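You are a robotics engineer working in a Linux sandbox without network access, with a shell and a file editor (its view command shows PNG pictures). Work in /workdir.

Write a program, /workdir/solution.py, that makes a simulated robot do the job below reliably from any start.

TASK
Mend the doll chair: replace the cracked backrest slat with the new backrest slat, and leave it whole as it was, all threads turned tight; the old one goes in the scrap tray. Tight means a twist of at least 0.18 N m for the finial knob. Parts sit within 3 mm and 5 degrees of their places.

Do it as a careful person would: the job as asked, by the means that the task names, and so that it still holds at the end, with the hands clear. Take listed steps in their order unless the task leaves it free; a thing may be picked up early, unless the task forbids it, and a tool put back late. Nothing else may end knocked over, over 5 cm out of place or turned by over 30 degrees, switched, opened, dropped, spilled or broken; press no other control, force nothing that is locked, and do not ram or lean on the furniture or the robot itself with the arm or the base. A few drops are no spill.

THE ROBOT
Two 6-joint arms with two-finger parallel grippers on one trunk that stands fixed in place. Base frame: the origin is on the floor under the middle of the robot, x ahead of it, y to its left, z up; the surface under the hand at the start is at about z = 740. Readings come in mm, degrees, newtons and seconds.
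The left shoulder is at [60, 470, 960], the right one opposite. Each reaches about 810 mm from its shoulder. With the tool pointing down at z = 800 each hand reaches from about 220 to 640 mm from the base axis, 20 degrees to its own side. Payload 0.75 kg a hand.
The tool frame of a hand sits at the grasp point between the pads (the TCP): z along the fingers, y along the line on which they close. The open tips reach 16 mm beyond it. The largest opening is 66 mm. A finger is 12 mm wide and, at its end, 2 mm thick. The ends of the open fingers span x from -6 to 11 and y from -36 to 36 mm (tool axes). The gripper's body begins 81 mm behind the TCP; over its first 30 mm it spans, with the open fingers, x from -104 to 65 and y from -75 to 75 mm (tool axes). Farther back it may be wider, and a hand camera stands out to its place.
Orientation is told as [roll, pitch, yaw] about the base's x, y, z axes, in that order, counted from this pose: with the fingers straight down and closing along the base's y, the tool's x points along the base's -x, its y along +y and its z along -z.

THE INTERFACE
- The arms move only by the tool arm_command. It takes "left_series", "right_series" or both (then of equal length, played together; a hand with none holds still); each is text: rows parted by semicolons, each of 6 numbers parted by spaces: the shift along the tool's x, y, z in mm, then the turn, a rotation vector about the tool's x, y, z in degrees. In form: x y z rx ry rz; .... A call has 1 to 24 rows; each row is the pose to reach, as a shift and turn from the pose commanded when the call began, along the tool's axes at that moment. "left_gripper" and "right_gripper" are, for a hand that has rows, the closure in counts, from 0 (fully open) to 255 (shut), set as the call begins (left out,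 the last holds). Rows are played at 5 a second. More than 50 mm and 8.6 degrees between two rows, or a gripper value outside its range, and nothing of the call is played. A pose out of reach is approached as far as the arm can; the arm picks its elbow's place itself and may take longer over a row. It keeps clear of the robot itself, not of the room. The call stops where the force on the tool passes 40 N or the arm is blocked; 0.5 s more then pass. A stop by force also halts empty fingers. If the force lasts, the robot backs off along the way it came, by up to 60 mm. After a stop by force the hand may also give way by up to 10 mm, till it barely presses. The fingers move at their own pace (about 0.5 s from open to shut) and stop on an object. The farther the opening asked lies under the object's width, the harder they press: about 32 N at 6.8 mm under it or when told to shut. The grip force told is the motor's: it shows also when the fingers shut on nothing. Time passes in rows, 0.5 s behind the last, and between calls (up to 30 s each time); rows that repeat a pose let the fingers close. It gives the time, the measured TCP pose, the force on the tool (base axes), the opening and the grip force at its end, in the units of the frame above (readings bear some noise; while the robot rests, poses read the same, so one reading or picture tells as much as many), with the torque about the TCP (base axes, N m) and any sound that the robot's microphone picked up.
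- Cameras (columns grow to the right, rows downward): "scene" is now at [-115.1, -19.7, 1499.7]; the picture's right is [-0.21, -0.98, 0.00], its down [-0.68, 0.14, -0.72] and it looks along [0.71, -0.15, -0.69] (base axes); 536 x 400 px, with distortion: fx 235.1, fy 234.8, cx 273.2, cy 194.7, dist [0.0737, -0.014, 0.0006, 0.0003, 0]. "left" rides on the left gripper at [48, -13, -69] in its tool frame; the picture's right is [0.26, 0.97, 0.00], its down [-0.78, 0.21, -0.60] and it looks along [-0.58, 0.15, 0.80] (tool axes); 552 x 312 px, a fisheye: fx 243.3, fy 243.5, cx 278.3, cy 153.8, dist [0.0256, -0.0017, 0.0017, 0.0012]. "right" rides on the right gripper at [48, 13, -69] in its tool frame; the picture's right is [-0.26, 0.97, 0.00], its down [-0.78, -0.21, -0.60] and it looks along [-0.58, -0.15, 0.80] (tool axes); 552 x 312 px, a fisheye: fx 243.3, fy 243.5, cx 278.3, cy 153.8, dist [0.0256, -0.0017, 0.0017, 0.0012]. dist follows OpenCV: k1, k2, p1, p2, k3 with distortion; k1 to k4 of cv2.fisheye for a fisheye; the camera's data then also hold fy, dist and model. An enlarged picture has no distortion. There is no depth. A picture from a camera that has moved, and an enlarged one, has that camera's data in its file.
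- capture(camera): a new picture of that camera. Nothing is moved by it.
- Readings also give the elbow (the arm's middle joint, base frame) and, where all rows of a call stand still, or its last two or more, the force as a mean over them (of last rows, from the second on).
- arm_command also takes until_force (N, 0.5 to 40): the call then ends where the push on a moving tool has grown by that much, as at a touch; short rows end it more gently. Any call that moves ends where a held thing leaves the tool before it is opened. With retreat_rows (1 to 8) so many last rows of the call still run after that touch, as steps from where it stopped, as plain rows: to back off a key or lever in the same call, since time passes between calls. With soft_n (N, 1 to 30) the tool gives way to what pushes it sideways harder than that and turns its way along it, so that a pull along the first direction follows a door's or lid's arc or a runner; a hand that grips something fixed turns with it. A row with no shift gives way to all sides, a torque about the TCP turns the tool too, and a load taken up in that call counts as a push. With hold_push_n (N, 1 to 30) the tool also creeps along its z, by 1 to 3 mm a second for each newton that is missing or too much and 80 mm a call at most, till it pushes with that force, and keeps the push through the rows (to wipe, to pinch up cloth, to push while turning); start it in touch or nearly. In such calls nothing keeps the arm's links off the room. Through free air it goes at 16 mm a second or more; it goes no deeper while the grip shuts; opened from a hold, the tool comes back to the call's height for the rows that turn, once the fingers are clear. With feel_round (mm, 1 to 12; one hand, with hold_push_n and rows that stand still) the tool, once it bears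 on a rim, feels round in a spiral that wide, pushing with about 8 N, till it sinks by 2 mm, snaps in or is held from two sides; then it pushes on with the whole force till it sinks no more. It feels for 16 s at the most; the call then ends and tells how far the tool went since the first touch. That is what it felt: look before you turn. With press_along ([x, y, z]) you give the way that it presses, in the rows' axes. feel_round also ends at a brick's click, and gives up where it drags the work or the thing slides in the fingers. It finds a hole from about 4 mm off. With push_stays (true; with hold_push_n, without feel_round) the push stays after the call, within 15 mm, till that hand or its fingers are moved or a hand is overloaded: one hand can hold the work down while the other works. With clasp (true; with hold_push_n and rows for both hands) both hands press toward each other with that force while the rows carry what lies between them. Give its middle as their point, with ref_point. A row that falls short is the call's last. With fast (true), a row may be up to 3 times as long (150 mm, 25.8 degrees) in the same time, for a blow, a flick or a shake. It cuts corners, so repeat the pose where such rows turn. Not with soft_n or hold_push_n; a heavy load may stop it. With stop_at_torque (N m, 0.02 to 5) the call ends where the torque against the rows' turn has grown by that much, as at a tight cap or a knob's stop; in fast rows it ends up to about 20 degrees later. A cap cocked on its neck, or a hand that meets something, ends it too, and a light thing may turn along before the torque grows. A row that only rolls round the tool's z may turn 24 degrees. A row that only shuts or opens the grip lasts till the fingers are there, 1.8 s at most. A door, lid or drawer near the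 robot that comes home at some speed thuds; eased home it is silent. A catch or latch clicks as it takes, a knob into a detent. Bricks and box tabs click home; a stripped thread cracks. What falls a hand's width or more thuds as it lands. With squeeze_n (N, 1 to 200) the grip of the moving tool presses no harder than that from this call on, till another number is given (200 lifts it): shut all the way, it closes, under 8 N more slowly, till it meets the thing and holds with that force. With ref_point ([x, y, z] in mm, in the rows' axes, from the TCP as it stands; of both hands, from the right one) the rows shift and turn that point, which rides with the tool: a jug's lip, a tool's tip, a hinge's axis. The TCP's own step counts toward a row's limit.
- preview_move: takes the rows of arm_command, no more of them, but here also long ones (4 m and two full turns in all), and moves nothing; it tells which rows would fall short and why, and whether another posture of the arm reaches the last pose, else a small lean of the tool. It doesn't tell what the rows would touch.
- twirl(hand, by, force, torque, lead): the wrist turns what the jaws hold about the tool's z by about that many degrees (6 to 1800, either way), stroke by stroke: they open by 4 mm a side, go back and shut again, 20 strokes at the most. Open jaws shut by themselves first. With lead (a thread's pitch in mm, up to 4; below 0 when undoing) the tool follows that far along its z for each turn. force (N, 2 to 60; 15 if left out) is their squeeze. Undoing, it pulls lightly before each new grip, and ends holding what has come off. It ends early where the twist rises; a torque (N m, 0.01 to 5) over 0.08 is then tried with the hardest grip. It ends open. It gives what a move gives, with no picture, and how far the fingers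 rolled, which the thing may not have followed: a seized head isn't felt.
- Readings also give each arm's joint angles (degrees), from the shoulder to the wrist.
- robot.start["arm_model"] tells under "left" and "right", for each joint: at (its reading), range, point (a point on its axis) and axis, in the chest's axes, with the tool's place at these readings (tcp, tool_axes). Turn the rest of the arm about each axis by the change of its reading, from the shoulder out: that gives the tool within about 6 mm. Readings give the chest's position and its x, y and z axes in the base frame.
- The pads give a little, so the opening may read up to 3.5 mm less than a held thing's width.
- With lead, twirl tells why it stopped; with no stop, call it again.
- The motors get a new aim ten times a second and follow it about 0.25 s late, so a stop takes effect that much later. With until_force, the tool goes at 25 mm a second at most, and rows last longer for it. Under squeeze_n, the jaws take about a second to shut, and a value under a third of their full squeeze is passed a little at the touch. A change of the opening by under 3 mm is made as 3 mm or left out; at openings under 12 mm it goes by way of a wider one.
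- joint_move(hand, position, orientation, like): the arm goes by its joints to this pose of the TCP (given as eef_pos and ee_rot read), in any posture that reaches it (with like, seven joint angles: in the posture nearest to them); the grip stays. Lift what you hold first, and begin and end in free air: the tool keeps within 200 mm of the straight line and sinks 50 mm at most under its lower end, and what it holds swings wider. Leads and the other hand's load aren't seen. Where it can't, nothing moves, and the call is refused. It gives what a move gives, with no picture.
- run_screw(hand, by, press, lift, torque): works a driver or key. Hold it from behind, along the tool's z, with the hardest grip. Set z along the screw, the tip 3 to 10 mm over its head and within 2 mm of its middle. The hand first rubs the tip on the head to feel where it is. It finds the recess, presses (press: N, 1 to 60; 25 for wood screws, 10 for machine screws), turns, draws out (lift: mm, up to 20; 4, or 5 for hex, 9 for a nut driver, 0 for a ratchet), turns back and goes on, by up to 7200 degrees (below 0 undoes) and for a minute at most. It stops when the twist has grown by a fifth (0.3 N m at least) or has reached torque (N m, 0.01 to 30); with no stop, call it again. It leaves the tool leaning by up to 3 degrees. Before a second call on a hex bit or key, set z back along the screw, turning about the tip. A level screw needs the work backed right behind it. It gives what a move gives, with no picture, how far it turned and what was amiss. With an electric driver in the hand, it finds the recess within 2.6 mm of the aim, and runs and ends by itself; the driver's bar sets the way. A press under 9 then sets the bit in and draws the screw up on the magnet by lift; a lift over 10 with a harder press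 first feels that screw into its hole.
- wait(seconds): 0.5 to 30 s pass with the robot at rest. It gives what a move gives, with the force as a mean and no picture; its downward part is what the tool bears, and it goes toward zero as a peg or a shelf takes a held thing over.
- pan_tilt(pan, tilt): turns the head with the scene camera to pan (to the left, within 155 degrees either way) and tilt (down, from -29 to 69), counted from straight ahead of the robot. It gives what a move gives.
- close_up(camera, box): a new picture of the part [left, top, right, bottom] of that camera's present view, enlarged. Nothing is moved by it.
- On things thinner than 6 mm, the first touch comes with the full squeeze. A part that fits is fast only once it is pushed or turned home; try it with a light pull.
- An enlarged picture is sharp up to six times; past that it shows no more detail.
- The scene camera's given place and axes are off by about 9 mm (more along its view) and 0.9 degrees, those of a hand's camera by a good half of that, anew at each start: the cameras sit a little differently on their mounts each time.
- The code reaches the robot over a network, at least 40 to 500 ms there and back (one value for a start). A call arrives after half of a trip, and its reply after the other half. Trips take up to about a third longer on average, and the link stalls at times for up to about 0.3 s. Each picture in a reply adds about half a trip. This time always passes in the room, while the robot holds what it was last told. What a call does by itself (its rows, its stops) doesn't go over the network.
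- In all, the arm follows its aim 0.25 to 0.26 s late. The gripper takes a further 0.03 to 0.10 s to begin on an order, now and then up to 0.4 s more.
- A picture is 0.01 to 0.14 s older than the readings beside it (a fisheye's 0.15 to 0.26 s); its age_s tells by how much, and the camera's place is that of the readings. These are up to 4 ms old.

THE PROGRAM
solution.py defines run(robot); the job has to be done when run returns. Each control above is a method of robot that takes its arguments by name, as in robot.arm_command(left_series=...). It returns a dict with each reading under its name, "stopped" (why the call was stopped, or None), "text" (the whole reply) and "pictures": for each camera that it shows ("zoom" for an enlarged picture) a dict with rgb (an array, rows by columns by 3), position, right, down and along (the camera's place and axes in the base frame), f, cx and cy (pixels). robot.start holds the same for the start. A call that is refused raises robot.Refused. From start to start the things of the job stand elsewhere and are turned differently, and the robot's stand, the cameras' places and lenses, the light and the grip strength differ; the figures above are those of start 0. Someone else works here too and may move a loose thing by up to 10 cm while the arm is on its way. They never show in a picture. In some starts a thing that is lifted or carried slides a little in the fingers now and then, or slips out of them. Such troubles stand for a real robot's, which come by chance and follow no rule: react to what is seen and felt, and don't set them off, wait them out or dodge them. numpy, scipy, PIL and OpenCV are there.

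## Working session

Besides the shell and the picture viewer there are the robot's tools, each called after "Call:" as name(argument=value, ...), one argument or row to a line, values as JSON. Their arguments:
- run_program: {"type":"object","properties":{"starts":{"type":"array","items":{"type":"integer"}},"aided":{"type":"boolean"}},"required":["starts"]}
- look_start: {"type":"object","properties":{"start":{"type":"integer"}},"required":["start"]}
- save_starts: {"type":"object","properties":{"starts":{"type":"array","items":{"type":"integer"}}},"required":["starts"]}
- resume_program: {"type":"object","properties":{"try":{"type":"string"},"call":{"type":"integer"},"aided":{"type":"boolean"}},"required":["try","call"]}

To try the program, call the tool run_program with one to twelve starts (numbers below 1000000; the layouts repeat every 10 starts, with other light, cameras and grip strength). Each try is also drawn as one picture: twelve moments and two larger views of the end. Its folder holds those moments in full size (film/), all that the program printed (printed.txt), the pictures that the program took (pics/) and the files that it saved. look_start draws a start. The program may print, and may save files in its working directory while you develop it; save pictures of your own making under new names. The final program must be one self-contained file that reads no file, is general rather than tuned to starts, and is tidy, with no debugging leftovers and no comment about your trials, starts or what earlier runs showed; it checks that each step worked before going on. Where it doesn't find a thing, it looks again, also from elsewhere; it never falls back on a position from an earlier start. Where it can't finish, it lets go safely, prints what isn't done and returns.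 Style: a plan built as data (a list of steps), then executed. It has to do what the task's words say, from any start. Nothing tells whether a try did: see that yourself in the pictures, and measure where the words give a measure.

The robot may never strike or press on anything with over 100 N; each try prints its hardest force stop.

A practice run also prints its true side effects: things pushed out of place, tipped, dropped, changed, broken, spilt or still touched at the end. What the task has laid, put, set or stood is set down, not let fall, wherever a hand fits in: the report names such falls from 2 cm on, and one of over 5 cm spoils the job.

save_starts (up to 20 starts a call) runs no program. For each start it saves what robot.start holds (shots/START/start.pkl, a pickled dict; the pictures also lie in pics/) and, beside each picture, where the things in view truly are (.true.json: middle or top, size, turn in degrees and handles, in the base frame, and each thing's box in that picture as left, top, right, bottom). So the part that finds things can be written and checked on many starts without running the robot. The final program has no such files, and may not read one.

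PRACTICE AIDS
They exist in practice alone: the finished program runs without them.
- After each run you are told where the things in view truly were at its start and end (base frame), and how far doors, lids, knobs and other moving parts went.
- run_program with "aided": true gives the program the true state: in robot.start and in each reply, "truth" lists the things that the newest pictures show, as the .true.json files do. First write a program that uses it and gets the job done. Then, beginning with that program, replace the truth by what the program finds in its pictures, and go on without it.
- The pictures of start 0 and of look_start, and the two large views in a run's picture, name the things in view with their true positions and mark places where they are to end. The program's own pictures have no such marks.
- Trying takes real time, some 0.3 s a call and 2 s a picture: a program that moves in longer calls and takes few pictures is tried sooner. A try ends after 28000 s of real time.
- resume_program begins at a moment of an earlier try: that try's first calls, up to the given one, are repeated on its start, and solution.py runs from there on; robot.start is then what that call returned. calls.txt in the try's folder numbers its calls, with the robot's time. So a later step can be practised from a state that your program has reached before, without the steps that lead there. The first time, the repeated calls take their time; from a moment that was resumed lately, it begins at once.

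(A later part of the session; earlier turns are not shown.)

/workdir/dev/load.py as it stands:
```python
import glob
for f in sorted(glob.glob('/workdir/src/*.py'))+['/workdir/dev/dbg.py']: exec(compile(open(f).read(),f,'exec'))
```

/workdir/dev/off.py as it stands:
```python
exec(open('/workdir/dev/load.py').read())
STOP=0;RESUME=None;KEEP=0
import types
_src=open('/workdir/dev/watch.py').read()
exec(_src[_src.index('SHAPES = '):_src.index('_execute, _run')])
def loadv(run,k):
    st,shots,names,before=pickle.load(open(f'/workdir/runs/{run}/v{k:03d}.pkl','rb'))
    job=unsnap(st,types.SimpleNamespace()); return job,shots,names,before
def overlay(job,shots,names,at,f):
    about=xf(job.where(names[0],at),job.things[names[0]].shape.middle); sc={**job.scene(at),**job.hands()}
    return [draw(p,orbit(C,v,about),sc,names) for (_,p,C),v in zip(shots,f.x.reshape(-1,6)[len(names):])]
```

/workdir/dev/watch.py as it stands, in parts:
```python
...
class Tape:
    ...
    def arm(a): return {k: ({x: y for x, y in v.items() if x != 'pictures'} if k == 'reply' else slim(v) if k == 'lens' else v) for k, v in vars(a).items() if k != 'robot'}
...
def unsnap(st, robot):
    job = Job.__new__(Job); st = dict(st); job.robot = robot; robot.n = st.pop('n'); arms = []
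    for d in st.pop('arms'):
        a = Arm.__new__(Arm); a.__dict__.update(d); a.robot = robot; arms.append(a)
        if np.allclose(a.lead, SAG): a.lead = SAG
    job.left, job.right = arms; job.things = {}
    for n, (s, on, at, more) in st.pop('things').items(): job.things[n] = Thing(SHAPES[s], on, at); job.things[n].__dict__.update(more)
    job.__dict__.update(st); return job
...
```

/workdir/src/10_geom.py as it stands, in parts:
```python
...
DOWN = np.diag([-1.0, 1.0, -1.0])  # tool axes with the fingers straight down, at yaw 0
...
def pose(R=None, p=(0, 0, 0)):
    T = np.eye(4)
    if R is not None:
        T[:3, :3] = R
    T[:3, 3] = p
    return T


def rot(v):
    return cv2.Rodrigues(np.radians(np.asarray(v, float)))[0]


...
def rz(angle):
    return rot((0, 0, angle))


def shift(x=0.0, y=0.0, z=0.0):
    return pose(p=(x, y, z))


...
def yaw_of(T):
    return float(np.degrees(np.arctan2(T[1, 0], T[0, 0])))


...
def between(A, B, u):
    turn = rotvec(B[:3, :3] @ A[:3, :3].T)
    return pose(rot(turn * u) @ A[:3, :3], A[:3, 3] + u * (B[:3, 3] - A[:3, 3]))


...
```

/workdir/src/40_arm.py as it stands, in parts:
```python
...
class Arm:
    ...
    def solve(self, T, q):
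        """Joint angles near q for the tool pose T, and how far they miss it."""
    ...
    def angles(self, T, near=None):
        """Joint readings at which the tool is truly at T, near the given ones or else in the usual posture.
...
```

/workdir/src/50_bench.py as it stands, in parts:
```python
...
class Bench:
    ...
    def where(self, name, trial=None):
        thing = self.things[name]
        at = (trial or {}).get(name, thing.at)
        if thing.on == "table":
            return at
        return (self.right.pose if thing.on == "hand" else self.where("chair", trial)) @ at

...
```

```bash
cd /workdir/runs; python3 - <<'E'
import pickle, numpy as np
np.set_printoptions(precision=1,suppress=True,linewidth=200)
for s,a,b in ((22,51,72),(22,112,132),(20,50,62),(23,94,104)):
    L=pickle.load(open(f'025_start{s}/log.pkl','rb')); print(s)
    for n,name,kw,r in L:
        if a<=n<=b and name=='arm_command':
            t=r.get('truth'); t=t['things'] if isinstance(t,dict) else (t or [])
            tt=[(x['centre'],x['yaw']) for x in t if x['name']=='finial knob' and x['centre'][2]>900]
            print(n, kw.get('right_gripper'), r['right_eef_pos'], r['right_ee_rot'][:2], np.array(r['right_joint angles'])[[0,1,3,4,5,6]], r['right_ft_force'], tt[:1])
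E
```

```text
22
51 None [453.0, -149.4, 1044.2] [3.4, 3.5] [ 37.3  34.7  41.7   4.9 104.8  33.3] [3.3, 2.6, 1.4] [([451.0, -145.0, 998.0], 166.0)]
52 None [450.6, -147.5, 1039.4] [2.8, 4.0] [ 37.8  34.9  42.3   4.7 104.7  33.3] [3.3, 1.6, 0.2] [([451.0, -145.0, 998.0], 166.0)]
53 None [450.7, -150.2, 1048.0] [3.5, 3.3] [ 37.4  33.8  42.6   4.9 104.6  32.9] [6.5, 5.3, 3.1] [([451.0, -145.0, 998.0], 166.0)]
54 None [449.2, -149.9, 1011.2] [3.8, 3.3] [37.5 31.5 53.7  5.1 95.6 32.9] [6.1, 4.4, 2.8] [([451.0, -145.0, 998.0], 166.0)]
55 108 [447.6, -150.7, 1011.8] [-5.1, 0.0] [ 37.5  31.4  53.7   5.   96.1 167.1] [0.1, -0.3, -0.9] [([451.0, -145.0, 998.0], 166.0)]
56 255 [447.7, -151.8, 1012.5] [-3.4, -3.7] [  37.4   31.4   53.6    4.9   96.3 -146.5] [-0.5, -0.8, -0.9] [([451.0, -147.0, 999.0], 120.0)]
57 108 [448.3, -150.6, 1013.1] [-4.9, 0.2] [ 37.5  31.3  53.6   4.8  96.  167.7] [0.0, -0.6, -0.7] [([451.0, -147.0, 999.0], 120.0)]
58 255 [449.7, -152.0, 1013.7] [-3.5, -3.2] [  37.4   31.2   53.5    4.7   95.9 -145.9] [0.6, -1.6, 0.3] [([450.0, -148.0, 1000.0], 74.0)]
59 108 [447.8, -149.8, 1014.4] [-3.2, 3.7] [ 37.6  31.2  53.5   4.9  96.  122.5] [-0.9, -0.8, 0.1] [([450.0, -148.0, 1000.0], 75.0)]
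60 255 [453.2, -152.3, 1015.2] [-4.0, -2.6] [  37.1   31.2   53.4    4.7   95.3 -145.9] [7.0, 4.2, 3.7] [([452.0, -148.0, 1000.0], -17.0)]
61 108 [448.1, -149.5, 1014.4] [-3.0, 3.8] [ 37.6  31.1  53.6   4.9  95.7 122.3] [0.4, 0.0, -0.9] [([452.0, -148.0, 1000.0], -16.0)]
62 255 [451.5, -153.9, 1015.3] [-3.6, -3.1] [  37.    31.1   53.5    4.7   95.9 -145.9] [-4.3, -3.7, 0.3] [([449.0, -150.0, 1001.0], -108.0)]
63 108 [448.8, -148.7, 1016.5] [-2.7, 4.1] [ 37.6  31.1  53.3   5.   95.7 122.3] [2.0, 1.1, 1.0] [([449.0, -150.0, 1001.0], -120.0)]
64 255 [453.4, -155.1, 1017.5] [-3.9, -2.6] [  36.8   30.9   53.4    4.7   95.7 -146.3] [1.5, -0.8, 0.6] [([448.0, -151.0, 1002.0], 149.0)]
65 108 [448.7, -150.2, 1017.7] [-4.7, 0.8] [ 37.6  31.   53.3   4.8  95.9 167.5] [-0.5, -0.8, 0.1] [([448.0, -151.0, 1002.0], 150.0)]
66 255 [454.3, -156.0, 1018.7] [-4.1, -2.4] [  36.6   30.7   53.6    4.7   95.4 -146.2] [2.2, 0.3, 0.4] [([449.0, -152.0, 1003.0], 105.0)]
67 108 [447.8, -150.1, 1019.2] [-4.9, 0.9] [ 37.5  30.8  53.3   5.   96.1 167.3] [-3.5, -2.4, -1.5] [([449.0, -152.0, 1003.0], 85.0)]
68 255 [455.5, -155.5, 1019.8] [-4.1, -2.3] [  36.7   30.9   52.9    4.7   95.7 -146.1] [5.5, 2.9, 2.4] [([451.0, -152.0, 1004.0], 37.0)]
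69 108 [449.0, -149.7, 1018.3] [-4.9, 1.1] [ 37.5  30.9  53.2   5.1  95.9 167.3] [-0.1, 0.5, 0.0] [([451.0, -152.0, 1004.0], 6.0)]
70 255 [455.6, -155.1, 1018.9] [-4.0, -1.9] [  36.8   30.8   53.3    4.4   95.2 -145.9] [5.2, 1.8, 1.1] [([452.0, -151.0, 1004.0], -41.0)]
71 108 [447.6, -150.7, 1017.1] [-2.9, 3.8] [ 37.6  30.8  53.7   4.9  95.9 122.3] [-0.2, -0.2, -0.3] [([453.0, -151.0, 1004.0], -98.0)]
72 255 [439.9, -142.2, 1017.4] [3.2, 4.5] [38.6 30.8 53.7  5.6 96.  50. ] [2.1, 1.3, 4.8] [([458.0, -153.0, 1004.0], -125.0)]
22
112 None [304.7, -125.8, 1049.5] [2.8, 3.7] [52.4 12.7 75.5  4.7 92.3 46.3] [-0.1, -0.1, 1.6] [([309.0, -122.0, 998.0], 168.0)]
113 None [306.6, -127.3, 1046.8] [2.5, 3.7] [52.2 12.9 75.8  4.5 92.2 46. ] [0.6, 0.2, 2.4] [([309.0, -122.0, 998.0], 168.0)]
114 None [307.0, -125.7, 1046.8] [2.7, 3.8] [52.2 13.1 75.5  4.6 92.2 45.6] [0.4, 0.4, 3.0] [([309.0, -122.0, 998.0], 168.0)]
115 None [305.7, -125.1, 1012.0] [2.5, 4.0] [52.3 13.4 81.7  4.7 85.9 46. ] [-0.8, 0.4, 1.7] [([309.0, -122.0, 998.0], 168.0)]
116 108 [304.7, -124.8, 1009.0] [-4.1, 2.4] [ 52.5  13.5  82.1   4.7  85.4 135.3] [0.7, 0.8, 1.1] [([309.0, -122.0, 998.0], 168.0)]
117 255 [308.1, -126.5, 1009.1] [-2.2, -3.7] [  52.2   13.5   82.1    4.2   85.2 -132.8] [2.5, 2.5, 4.8] [([309.0, -122.0, 999.0], 76.0)]
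118 108 [304.6, -125.2, 1006.9] [-4.2, 2.1] [ 52.5  13.7  82.3   4.5  85.3 135.5] [0.2, -0.5, 0.9] [([309.0, -122.0, 999.0], 76.0)]
119 255 [307.4, -126.5, 1007.1] [-2.0, -3.9] [  52.2   13.6   82.3    4.2   85.2 -133. ] [2.2, 1.7, 3.6] [([308.0, -122.0, 999.0], -15.0)]
120 108 [305.0, -126.1, 1006.8] [-4.2, 2.1] [ 52.4  13.7  82.4   4.5  85.3 135.5] [-0.3, 0.7, 1.0] [([308.0, -122.0, 999.0], -15.0)]
121 255 [306.9, -126.6, 1006.9] [-2.0, -4.0] [  52.3   13.6   82.4    4.3   85.3 -133.3] [0.9, 0.1, 0.0] [([308.0, -122.0, 1000.0], -105.0)]
122 108 [305.7, -125.9, 1006.9] [-4.2, 2.2] [ 52.4  13.7  82.4   4.6  85.3 135.3] [1.0, 1.2, 0.7] [([308.0, -122.0, 1000.0], -105.0)]
123 255 [306.7, -126.5, 1007.3] [-1.9, -4.0] [  52.3   13.6   82.3    4.2   85.3 -133. ] [1.1, -0.9, 2.6] [([308.0, -122.0, 1001.0], 164.0)]
124 108 [304.3, -126.8, 1006.1] [-4.4, 1.9] [ 52.4  13.6  82.5   4.5  85.5 135.5] [-0.6, -0.3, 0.0] [([308.0, -122.0, 1001.0], 165.0)]
125 255 [305.3, -126.8, 1005.9] [-1.8, -4.2] [  52.4   13.7   82.5    4.3   85.3 -133.1] [0.1, -1.2, 0.8] [([308.0, -122.0, 1002.0], 76.0)]
126 108 [304.4, -126.1, 1006.0] [-4.4, 2.0] [ 52.5  13.7  82.5   4.6  85.4 135.4] [0.1, 0.0, 0.5] [([308.0, -122.0, 1002.0], 76.0)]
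127 255 [305.8, -126.7, 1006.3] [-1.8, -4.2] [  52.4   13.7   82.4    4.3   85.3 -132.8] [1.1, -0.2, 0.0] [([308.0, -122.0, 1002.0], -14.0)]
128 108 [304.1, -126.6, 1005.7] [-4.5, 1.9] [ 52.4  13.7  82.5   4.6  85.6 135.2] [-1.3, -1.1, -0.3] [([308.0, -122.0, 1002.0], -14.0)]
129 255 [305.5, -126.5, 1006.2] [-1.8, -4.2] [  52.4   13.7   82.5    4.3   85.3 -133.2] [-0.6, -1.8, -0.3] [([307.0, -122.0, 1003.0], -104.0)]
130 108 [304.8, -126.1, 1006.1] [-4.3, 2.0] [ 52.4  13.7  82.5   4.5  85.3 135.6] [1.4, 0.6, 0.7] [([307.0, -122.0, 1003.0], -104.0)]
131 255 [305.4, -126.5, 1006.5] [-1.8, -4.2] [  52.4   13.7   82.4    4.3   85.4 -133.3] [0.7, 0.4, 1.1] [([307.0, -122.0, 1004.0], 166.0)]
132 108 [304.4, -126.8, 1006.1] [-4.5, 1.8] [ 52.4  13.7  82.5   4.5  85.6 135.5] [-1.9, -2.4, -1.3] [([307.0, -122.0, 1004.0], 167.0)]
20
50 None [456.0, -172.8, 1039.9] [-1.5, 0.7] [ 37.3  30.7  49.2  -1.  101.4  29.9] [-2.9, -1.8, -2.3] [([455.0, -172.0, 998.0], 164.0)]
51 None [455.8, -171.5, 1037.4] [-1.5, 0.7] [ 37.4  30.8  49.7  -0.9 101.   30.1] [5.1, 4.0, 2.7] [([455.0, -172.0, 998.0], 164.0)]
52 None [455.5, -171.9, 1043.7] [-1.5, 0.1] [ 37.5  30.4  49.1  -1.2 101.3  30.3] [4.5, 4.1, 1.3] [([455.0, -172.0, 998.0], 164.0)]
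53 None [454.6, -172.0, 1007.8] [-1.3, 0.2] [37.5 29.1 58.2 -1.  93.6 30.4] [5.2, 3.2, 0.7] [([455.0, -172.0, 998.0], 164.0)]
54 108 [453.8, -172.3, 1007.4] [0.9, -1.1] [ 37.6  28.8  58.7  -1.1  93.2 164.7] [1.1, 0.1, -0.9] [([455.0, -172.0, 998.0], 164.0)]
55 255 [454.1, -174.5, 1008.3] [1.6, -0.1] [  37.4   28.6   58.9   -1.3   93.3 -149. ] [4.3, 0.5, 2.0] [([454.0, -174.0, 999.0], 118.0)]
56 108 [454.0, -172.5, 1008.3] [0.8, -0.7] [ 37.4  28.5  59.   -1.   92.9 164.5] [2.2, 1.1, 0.1] [([454.0, -174.0, 999.0], 118.0)]
57 255 [455.7, -175.4, 1009.3] [1.4, 0.3] [  37.2   28.5   58.9   -1.3   93.  -148.9] [1.8, -0.1, 0.3] [([454.0, -175.0, 1000.0], 72.0)]
58 108 [453.6, -172.6, 1010.8] [0.8, -0.6] [ 37.5  28.4  58.7  -0.9  93.3 164.4] [1.3, -0.3, -0.2] [([454.0, -175.0, 1000.0], 73.0)]
59 255 [457.3, -175.7, 1011.5] [0.9, 0.7] [  37.    28.3   58.8   -1.1   92.8 -149.2] [3.4, 1.8, -0.3] [([455.0, -175.0, 1001.0], 27.0)]
60 108 [453.1, -172.8, 1012.4] [0.9, -0.6] [ 37.5  28.3  58.6  -1.   93.4 164.8] [-2.6, -1.1, -0.7] [([455.0, -175.0, 1001.0], 27.0)]
61 255 [456.1, -176.3, 1013.6] [1.0, 0.5] [  37.    28.1   58.8   -1.2   93.2 -149.3] [1.3, -2.1, 0.2] [([454.0, -175.0, 1001.0], -18.0)]
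62 108 [452.8, -173.1, 1013.2] [0.8, -0.4] [ 37.4  28.   58.9  -0.9  93.2 164.9] [0.2, -1.0, -0.8] [([454.0, -176.0, 1001.0], -18.0)]
23
94 108 [297.9, -121.0, 1008.7] [-3.1, 3.7] [ 53.5  12.2  84.1   4.9  83.  137. ] [-0.2, -1.6, -0.3] [([305.0, -124.0, 998.0], 167.0)]
95 255 [300.3, -121.9, 1008.9] [-3.6, -2.7] [  53.3   12.2   84.1    4.4   82.8 -131.3] [1.4, -1.3, 4.3] [([305.0, -124.0, 999.0], 75.0)]
96 108 [298.4, -120.9, 1007.7] [-3.0, 3.8] [ 53.4  12.2  84.3   4.8  82.8 137. ] [-0.8, -0.2, 0.2] [([305.0, -124.0, 999.0], 76.0)]
97 255 [299.8, -122.0, 1008.0] [-3.5, -2.7] [  53.4   12.2   84.3    4.4   82.7 -131.7] [0.0, -0.9, 2.4] [([305.0, -124.0, 999.0], -15.0)]
98 108 [298.6, -120.6, 1007.5] [-2.9, 3.8] [ 53.4  12.2  84.3   4.8  82.6 137.5] [1.1, -0.7, 0.5] [([305.0, -124.0, 999.0], -15.0)]
99 255 [300.3, -121.8, 1008.0] [-3.6, -2.7] [  53.3   12.2   84.2    4.4   82.6 -131.4] [1.0, 0.9, 3.3] [([305.0, -124.0, 1000.0], -106.0)]
100 108 [298.6, -120.7, 1007.4] [-3.0, 3.8] [ 53.4  12.2  84.3   4.8  82.6 137.3] [0.3, -0.7, -0.6] [([305.0, -124.0, 1000.0], -105.0)]
101 255 [299.9, -121.7, 1007.7] [-3.5, -2.7] [  53.4   12.2   84.3    4.4   82.7 -131.6] [0.1, 0.3, 0.9] [([305.0, -124.0, 1001.0], 164.0)]
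102 108 [297.7, -120.6, 1007.6] [-3.1, 3.8] [ 53.5  12.2  84.3   4.9  82.7 137.3] [0.0, 0.3, 0.4] [([305.0, -124.0, 1001.0], 165.0)]
103 255 [300.0, -121.7, 1008.1] [-3.5, -2.8] [  53.3   12.2   84.2    4.4   82.7 -131.5] [0.5, -0.2, 4.5] [([305.0, -124.0, 1002.0], 74.0)]
104 108 [298.4, -120.9, 1007.4] [-3.0, 3.7] [ 53.4  12.2  84.4   4.8  82.7 137.2] [-0.4, -1.1, -0.7] [([305.0, -124.0, 1002.0], 75.0)]
```

```bash
cd /workdir; grep -h -E "look ok" runs/025_start2[023]/printed.txt runs/024_start8/printed.txt | python3 -c "
import sys,re
for l in sys.stdin:
    m=re.findall(r'd\[([^\]]*)\]',l)
    d=[float(x) for x in m[-1].split()]
    if 'knob' in l: d[5]=0
    if max(map(abs,d))>3: print(l[l.index('v0'):].strip()[:200])
"; cat > dev/g4.py <<'E'
exec(open('/workdir/dev/off.py').read())
for run in ('025_start20','025_start22'):
  job=unsnap(pickle.load(open(f'/workdir/runs/{run}/step12.pkl','rb')),types.SimpleNamespace()); arm=job.right
  W=job.where('chair'); print(W[:3,3],yaw_of(W))
  for nm,x,zs,yaws in (('slat',0,(300,151),(0,180)),('knobL',-75,(300,267),(90,-90)),('knobR',75,(300,267),(90,-90))):
    for yaw in yaws:
        Rf=rz(yaw)@rot((90,0,0))
        G=[W@shift(x,0,z)@pose(Rf.T@rz(180)@DOWN) for z in zs]
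        off=shift(z=30)@G[0]@shift(z=-100)
        pre=pose(rot(90*np.cross(off[:3,2],(0,0,-1)))@off[:3,:3],off[:3,3])
        q=arm.angles(pre); out=[q]
        A=pre; ok=True; minp=999
        for B in (off,*G):
            for u in np.linspace(0,1,16)[1:]:
                q,miss=arm.solve(between(A,B,u),q); minp=min(minp,abs(q[4]))
            A=B; out.append(q)
        print(nm,yaw,*[np.round(o).astype(int) for o in out],'min wrist',round(minp))
E
python3 dev/g4.py
```

```text
v007 c72 t164 look ok | chair r57/65,s110/112 d[-2.8 4.9 0.4 0.1 -0.1 0.8] | left knob r46/51,s19/19 d[4.7 0.  1.  0.3 -1.9 -0.5] rel[-72.6 -4.8 262.8  1.4 -1.4 119.7]
v008 c78 t174 look ok | left knob r45/61,s35/35 d[1. -0. -3.3 0.1 -3. -0.4]
v025 c203 t432 look ok | cracked slat r67/84,s69/74 d[0.2 0. -7.2 -0.9 -0.1 -0.2]
v026 c209 t443 look ok | cracked slat r155/170 d[-2.6 3.7 -0.6 0.2 0.1 0.2]
v036 c259 t520 look ok | chair r34/37,s167/175,l124/126 d[0.6 -0.1 0.1 0.1 -0.  0.4] | sound slat r49/49,s35/46,l110/139 d[1.  0.4 -8.7 0.5 1.1 0.1] rel[1.1 -0.3 266.1  0.9  1.  -0.2]
v044 c301 t582 look ok | chair r14/14,s137/144,l104/105 d[0.4 0.1 0.5 -0.  0. -0.2] | rail r105/122,s42/45,l162/171 d[1.3 -0. -4.2 -0.1 0.1 -0.1] rel[0.4  0.1 251.4  0.  -0.1  0.1]
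v007 c78 t169 look ok | chair r58/61,s101/122 d[-8.8 9.5 0.1 0.1 0.  2.3] | left knob r70/76,s27/30 d[0.2  0.1  5.5  0.2 -0.2 -18.6] rel[-75.3  0.1 247.  -0.1 -0.4  3.7]
v034 c270 t530 look ok | chair r32/33,s184/189,l113/129 d[-0. -0.2 -0.4 -0.1 0.1 0.2] | new slat r90/90,s51/54,l122/144 d[-1.8 -0.2 -0.6 -0.3 3.7 0.2] rel[-1.9  0.1 262.3  1.  3.9 -0. ]
v007 c73 t164 look ok | chair r52/63,s104/109 d[-2.9 5.1 -0.2 0.1 -0.  0.9] | left knob r44/56,s18/18 d[4.7  0.2  0.9  0.3 -1.7 -12.9] rel[-74.3 -5.5 263.  1.4 -1.1 107.1]
v024 c197 t407 look ok | cracked slat r43/69,s54/65 d[2.4 1.1 -3.5 -0.  0.7 0.5]
v043 c295 t552 look ok | chair r13/13,s145/148,l114/118 d[-0.4 -0.1 0.3 0. -0. -0.2] | rail r113/119,s41/42,l164/170 d[-1.  0.1 -4.7 0.2 -0.1 -0.1] rel[-0.5 -0.7 261.7  1.2  0.6  0.4]
v002 c74 t153 look ok | chair r98/105,s119/159 d[0.4 6.5 4.2 1.4 -0. -0.4] | left knob r36/48,s24/26 d[5.9 0.1 1.7 0.7 -2.9 -8.5] rel[-75.5  0.3 248.3  2.2 -0.8 149.6]
v017 c193 t397 look ok | rail r184/184 d[5.6 -3.3 -0.5 -0.  0.  0.2]
[ 380.86 -152.02  739.03] 164.80711887860986
slat 0 [37  2 87 -1 92 52] [  7  -8 139 105  74 -43] [ 25   5 131 121  64 -54] [ 25  33 131 129  80 -78] min wrist 57
slat 180 [  37    2   87   -1   92 -128] [   7   -8  139  105   74 -223] [  25    5  131  121   63 -234] [  25   33  131  129   80 -258] min wrist 57
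knobL 90 [ 29  12  73  -1  95 134] [  1   4 125 101  77  50] [ 17  14 117 113  67  44] [ 17  19 119 115  69  38] min wrist 63
knobL -90 [ 29  12  73  -1  96 -46] [   1    4  125  101   77 -130] [  17   14  117  113   66 -136] [  17   19  119  115   69 -142] min wrist 63
knobR 90 [ 47  -6  96  -1  91 152] [ 16 -21 151 111  67  45] [ 36  -3 141 133  59  29] [ 36   4 143 137  65  22] min wrist 50
knobR -90 [ 47  -6  95  -1  91 -28] [  16  -21  151  111   67 -135] [  36   -3  141  133   59 -151] [  36    4  143  137   65 -158] min wrist 50
[ 394.37 -149.93  739.11] 165.29894048334984
slat 0 [36  4 84  5 93 53] [  7  -5 136 104  74 -43] [ 24   7 127 119  64 -52] [ 24  34 128 127  79 -76] min wrist 58
slat 180 [  36    4   84    5   93 -127] [   7   -5  136  104   74 -223] [  24    7  127  119   64 -232] [  24   34  128  127   79 -256] min wrist 58
knobL 90 [ 28  15  69   5  97 136] [  2   7 121 100  77  51] [ 17  17 113 111  66  46] [ 17  21 115 114  69  40] min wrist 63
knobL -90 [ 28  15  69   5  97 -44] [   2    7  121  100   77 -129] [  17   17  113  111   66 -134] [  17   21  115  114   69 -140] min wrist 63
knobR 90 [ 46  -4  94   5  92 153] [ 15 -18 148 110  68  46] [ 35  -1 139 131  59  31] [ 35   5 140 134  65  24] min wrist 51
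knobR -90 [ 46  -4  93   5  92 -27] [  15  -18  148  110   68 -134] [  34   -1  139  131   59 -149] [  35    5  140  134   65 -156] min wrist 51
```

```bash
cd /workdir; wc -l src/*; cat build.sh mk.sh; cat src/10_geom.py src/20_models.py
```

```text
   86 src/10_geom.py
  125 src/20_models.py
  281 src/30_vision.py
  191 src/40_arm.py
  246 src/50_bench.py
  535 src/60_job.py
   48 src/70_plan.py
 1512 total
#!/bin/bash
# build.sh [extra files] : concatenates the sources into solution.py
cd /workdir; cat src/*.py "$@" > solution.py
#!/bin/bash
# mk.sh STOP [RESUME_RUN STEP] : builds the development version
cd /workdir; R=None; [ -n "$2" ] && R="('$2',$3)"
(cat src/*.py dev/dbg.py; echo "STOP=${1:-0}; RESUME=$R; KEEP=${KEEP:-1}"; cat dev/watch.py) > solution.py; python3 -c "import solution"
from itertools import product

import cv2
import numpy as np
from scipy.optimize import least_squares
from scipy.spatial import ConvexHull
from scipy.spatial.transform import Rotation

TABLE = 740.0
DOWN = np.diag([-1.0, 1.0, -1.0])  # tool axes with the fingers straight down, at yaw 0
EYE = np.eye(4)


# ---------------------------------------------------------------- poses (mm, degrees)

def pose(R=None, p=(0, 0, 0)):
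    T = np.eye(4)
    if R is not None:
        T[:3, :3] = R
    T[:3, 3] = p
    return T


def rot(v):
    return cv2.Rodrigues(np.radians(np.asarray(v, float)))[0]


def rotvec(R):
    return Rotation.from_matrix(R).as_rotvec(degrees=True)


def rz(angle):
    return rot((0, 0, angle))


def shift(x=0.0, y=0.0, z=0.0):
    return pose(p=(x, y, z))


def se3(v):
    return pose(rot(v[3:6]), v[:3])


def six(T):
    return np.r_[T[:3, 3], rotvec(T[:3, :3])]


def inv(T):
    return pose(T[:3, :3].T, -T[:3, :3].T @ T[:3, 3])


def xf(T, points):
    return np.asarray(points, float) @ T[:3, :3].T + T[:3, 3]


def unit(v):
    return v / (np.linalg.norm(v, axis=-1, keepdims=True) + 1e-12)


def wrap(angle):
    return (angle + 180.0) % 360.0 - 180.0


def yaw_of(T):
    return float(np.degrees(np.arctan2(T[1, 0], T[0, 0])))


def tilt_of(T):
    return float(np.degrees(np.arccos(np.clip(T[2, 2], -1, 1))))


def flat(x, y, yaw, z=TABLE):
    return pose(rz(yaw), (x, y, z))


def between(A, B, u):
    turn = rotvec(B[:3, :3] @ A[:3, :3].T)
    return pose(rot(turn * u) @ A[:3, :3], A[:3, 3] + u * (B[:3, 3] - A[:3, 3]))


def gap(A, B):
    """Distance and angle between two poses."""
    d = six(inv(A) @ B)
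    return np.linalg.norm(d[:3]), np.linalg.norm(d[3:])


# ---------------------------------------------------------------- shapes of the things

BOARD, WALL, BLUE, OAK, PALE, DARK, RED, STEEL = range(8)  # kinds of surface


class Solid:
    """A convex piece: its face planes, and its edges with the normals of the faces that meet there."""

    def __init__(self, points, kind, bevel=0.0, track=True):
        self.points = np.asarray(points, float)
        self.kind, self.bevel, self.track = kind, bevel, track
        hull = ConvexHull(self.points)
        eq = hull.equations
        self.planes = eq[np.unique(np.round(eq, 4) + 0.0, axis=0, return_index=True)[1]]
        edges = []
        for i, triangle in enumerate(hull.simplices):
            for k, j in enumerate(hull.neighbors[i]):
                if j > i and eq[i, :3] @ eq[j, :3] < 0.9999:
                    a, b = np.delete(triangle, k)
                    edges.append([self.points[a], self.points[b], eq[i, :3], eq[j, :3]])
        self.edges = np.array(edges)


def box(xs, ys, zs, kind, bevel=0.0, track=True):
    return Solid([(x, y, z) for x in xs for y in ys for z in zs], kind, bevel, track)


def prism(xz, ys, kind):
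    return Solid([(x, y, z) for x, z in xz for y in ys], kind)


def lathe(profile, sides, kind):
    angles = (np.arange(sides) + 0.5) * 2 * np.pi / sides
    return Solid([(r * np.cos(a), r * np.sin(a), z) for r, z in profile for a in angles], kind)


class Shape:
    """A thing made of convex pieces, standing on z = 0. It looks the same after a turn by `period`.
    It is held with the tool at `grip`, and the fingers then read about `width`."""

    def __init__(self, solids, period=360, grip=(0, 0, 0), width=0.0):
        self.solids, self.period, self.width = solids, period, width
        self.grip = pose(rz(180) @ DOWN, grip)
        self.blocks = np.array([(solid.points.min(0), solid.points.max(0)) for solid in solids])
        low, high = self.blocks[:, 0].min(0), self.blocks[:, 1].max(0)
        self.corners = np.array(list(product(*zip(low, high))))
        self.middle, self.size = (low + high) / 2, high - low
        self.skin = np.vstack([np.linspace(a, b, 2 + int(np.linalg.norm(b - a) / 14))
                               for solid in solids for a, b in solid.edges[:, :2]])


def clearance(points, obstacles):
    """From the nearest of the points to the boxes round the pieces of the obstacles, each a shape and a pose."""
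    least = np.inf
    for shape, T in obstacles:
        local = xf(inv(T), points)[:, None]
        beyond = np.maximum(np.maximum(shape.blocks[:, 0] - local, local - shape.blocks[:, 1]), 0)
        least = min(least, np.sqrt((beyond ** 2).sum(2).min()))
    return least


def chair_shape():
    """The origin lies under the middle of the backrest, x runs along it, and the seat points to -y."""
    solids = [box((-92, 92), (-142, -14.5), (92, 106), OAK, 2.7),
              box((-61, 61), (-14.5, 14), (92, 106), OAK, track=False),
              box((-64, 64), (-129, -119), (38, 52), BLUE, track=False),
              box((-61, 61), (-5, 5), (38, 52), BLUE, track=False)]
    for s in (-1, 1):
        solids += [box((s * 61, s * 89), (-14, 14), (0, 221), BLUE, 0.3),
                   box((s * 64, s * 86), (-135, -113), (0, 92), BLUE, 0.3),
                   box((s * 70, s * 80), (-113, -14), (38, 52), BLUE, track=False),
                   box((s * 72, s * 78), (-3, 3), (221, 249), STEEL, track=False)]
    return Shape(solids, 360, (-4, 0, 241), 27.0)


def rail_shape():
    ridge = [(48 * np.cos(a), 20 + 11.5 * np.sin(a)) for a in np.linspace(0, np.pi, 11)]
    return Shape([box((-94, 94), (-14, 14), (0, 20), BLUE, 0.3), prism(ridge, (-7, 7), BLUE)], 180, (-4, 0, 22), 27.0)


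def slat_shape():
    flare = ((34, 16), (56, 23), (66, 23), (68, 21))
    ends = [prism([(s * x, 23 + t * z) for x, z in flare for t in (-1, 1)], (-6, 6), PALE) for s in (-1, 1)]
    return Shape([box((-34, 34), (-6, 6), (7, 39), PALE)] + ends, 180, (-4, 0, 44), 10.6)


def knob_shape():
    head = lathe([(10, 11), (14, 14), (14, 26.3), (9.5, 31.6), (1, 34)], 8, OAK)
    return Shape([head, lathe([(11, 0), (11, 3), (10.5, 7), (9.6, 11)], 16, OAK)], 45, (0, 0, 27), 25.0)


def tray_shape():
    def ring(inset, z):
        x, y = 100 - inset, 55 - inset
        half = [(x - 7, -y), (x, 7 - y), (x, y - 7), (x - 7, y)]
        return [(s * a, s * b, z) for s in (1, -1) for a, b in half]

    rings = np.array([ring(0, 30), ring(3, 30), ring(2, 2), ring(5, 2)])
    walls = [Solid(np.vstack([rings[:, k - 1], rings[:, k]]), RED) for k in range(8)]
    return Shape([Solid(ring(4, 0) + ring(4, 4), RED, track=False)] + walls, 180)


def finger(side, opening, length, track):
    """The end of a finger, in the tool's frame, back to `length` mm from its tip."""
    u = length / 20.0
    sections = [((-0.93, 9.1), (-0.09, 1.49), 16.93),
                ((-0.93 - 7.42 * u, 9.1 + 3.32 * u), (-0.09 + 2.0 * u, 1.49 + 10.27 * u), 16.93 - length)]
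    return Solid([(x, side * (opening / 2 + y), z) for xs, ys, z in sections for x in xs for y in ys], DARK, 0.0, track)


def hand_shape(opening):
    blocks = [((-28, 28), (-76, 76), (-113, -80)), ((-106, -25), (-26, 26), (-145, -80)),
              ((-28, 28), (-32, 32), (-235, -110)), ((25, 68), (-28, 28), (-110, -80))]
    blocks += [((-20, 20), (s * opening / 2, s * (opening / 2 + 34)), (-80, -30)) for s in (-1, 1)]
    fingers = [finger(side, opening, 60.0, False) for side in (-1, 1)]
    return Shape([box(*block, DARK, track=False) for block in blocks] + fingers)


CHAIR, RAIL, SLAT, KNOB, TRAY = chair_shape(), rail_shape(), slat_shape(), knob_shape(), tray_shape()
HAND = hand_shape(44)
LOWER_SLOT, UPPER_SLOT, POST_TOP, RAIL_TOP, STUD_TIP = 128.0, 174.0, 221.0, 241.0, 249.0  # heights on the chair
STUD_X, THREAD, PITCH = 75.0, 6.0, 1.0
TRAY_FLOOR = 4.0
```

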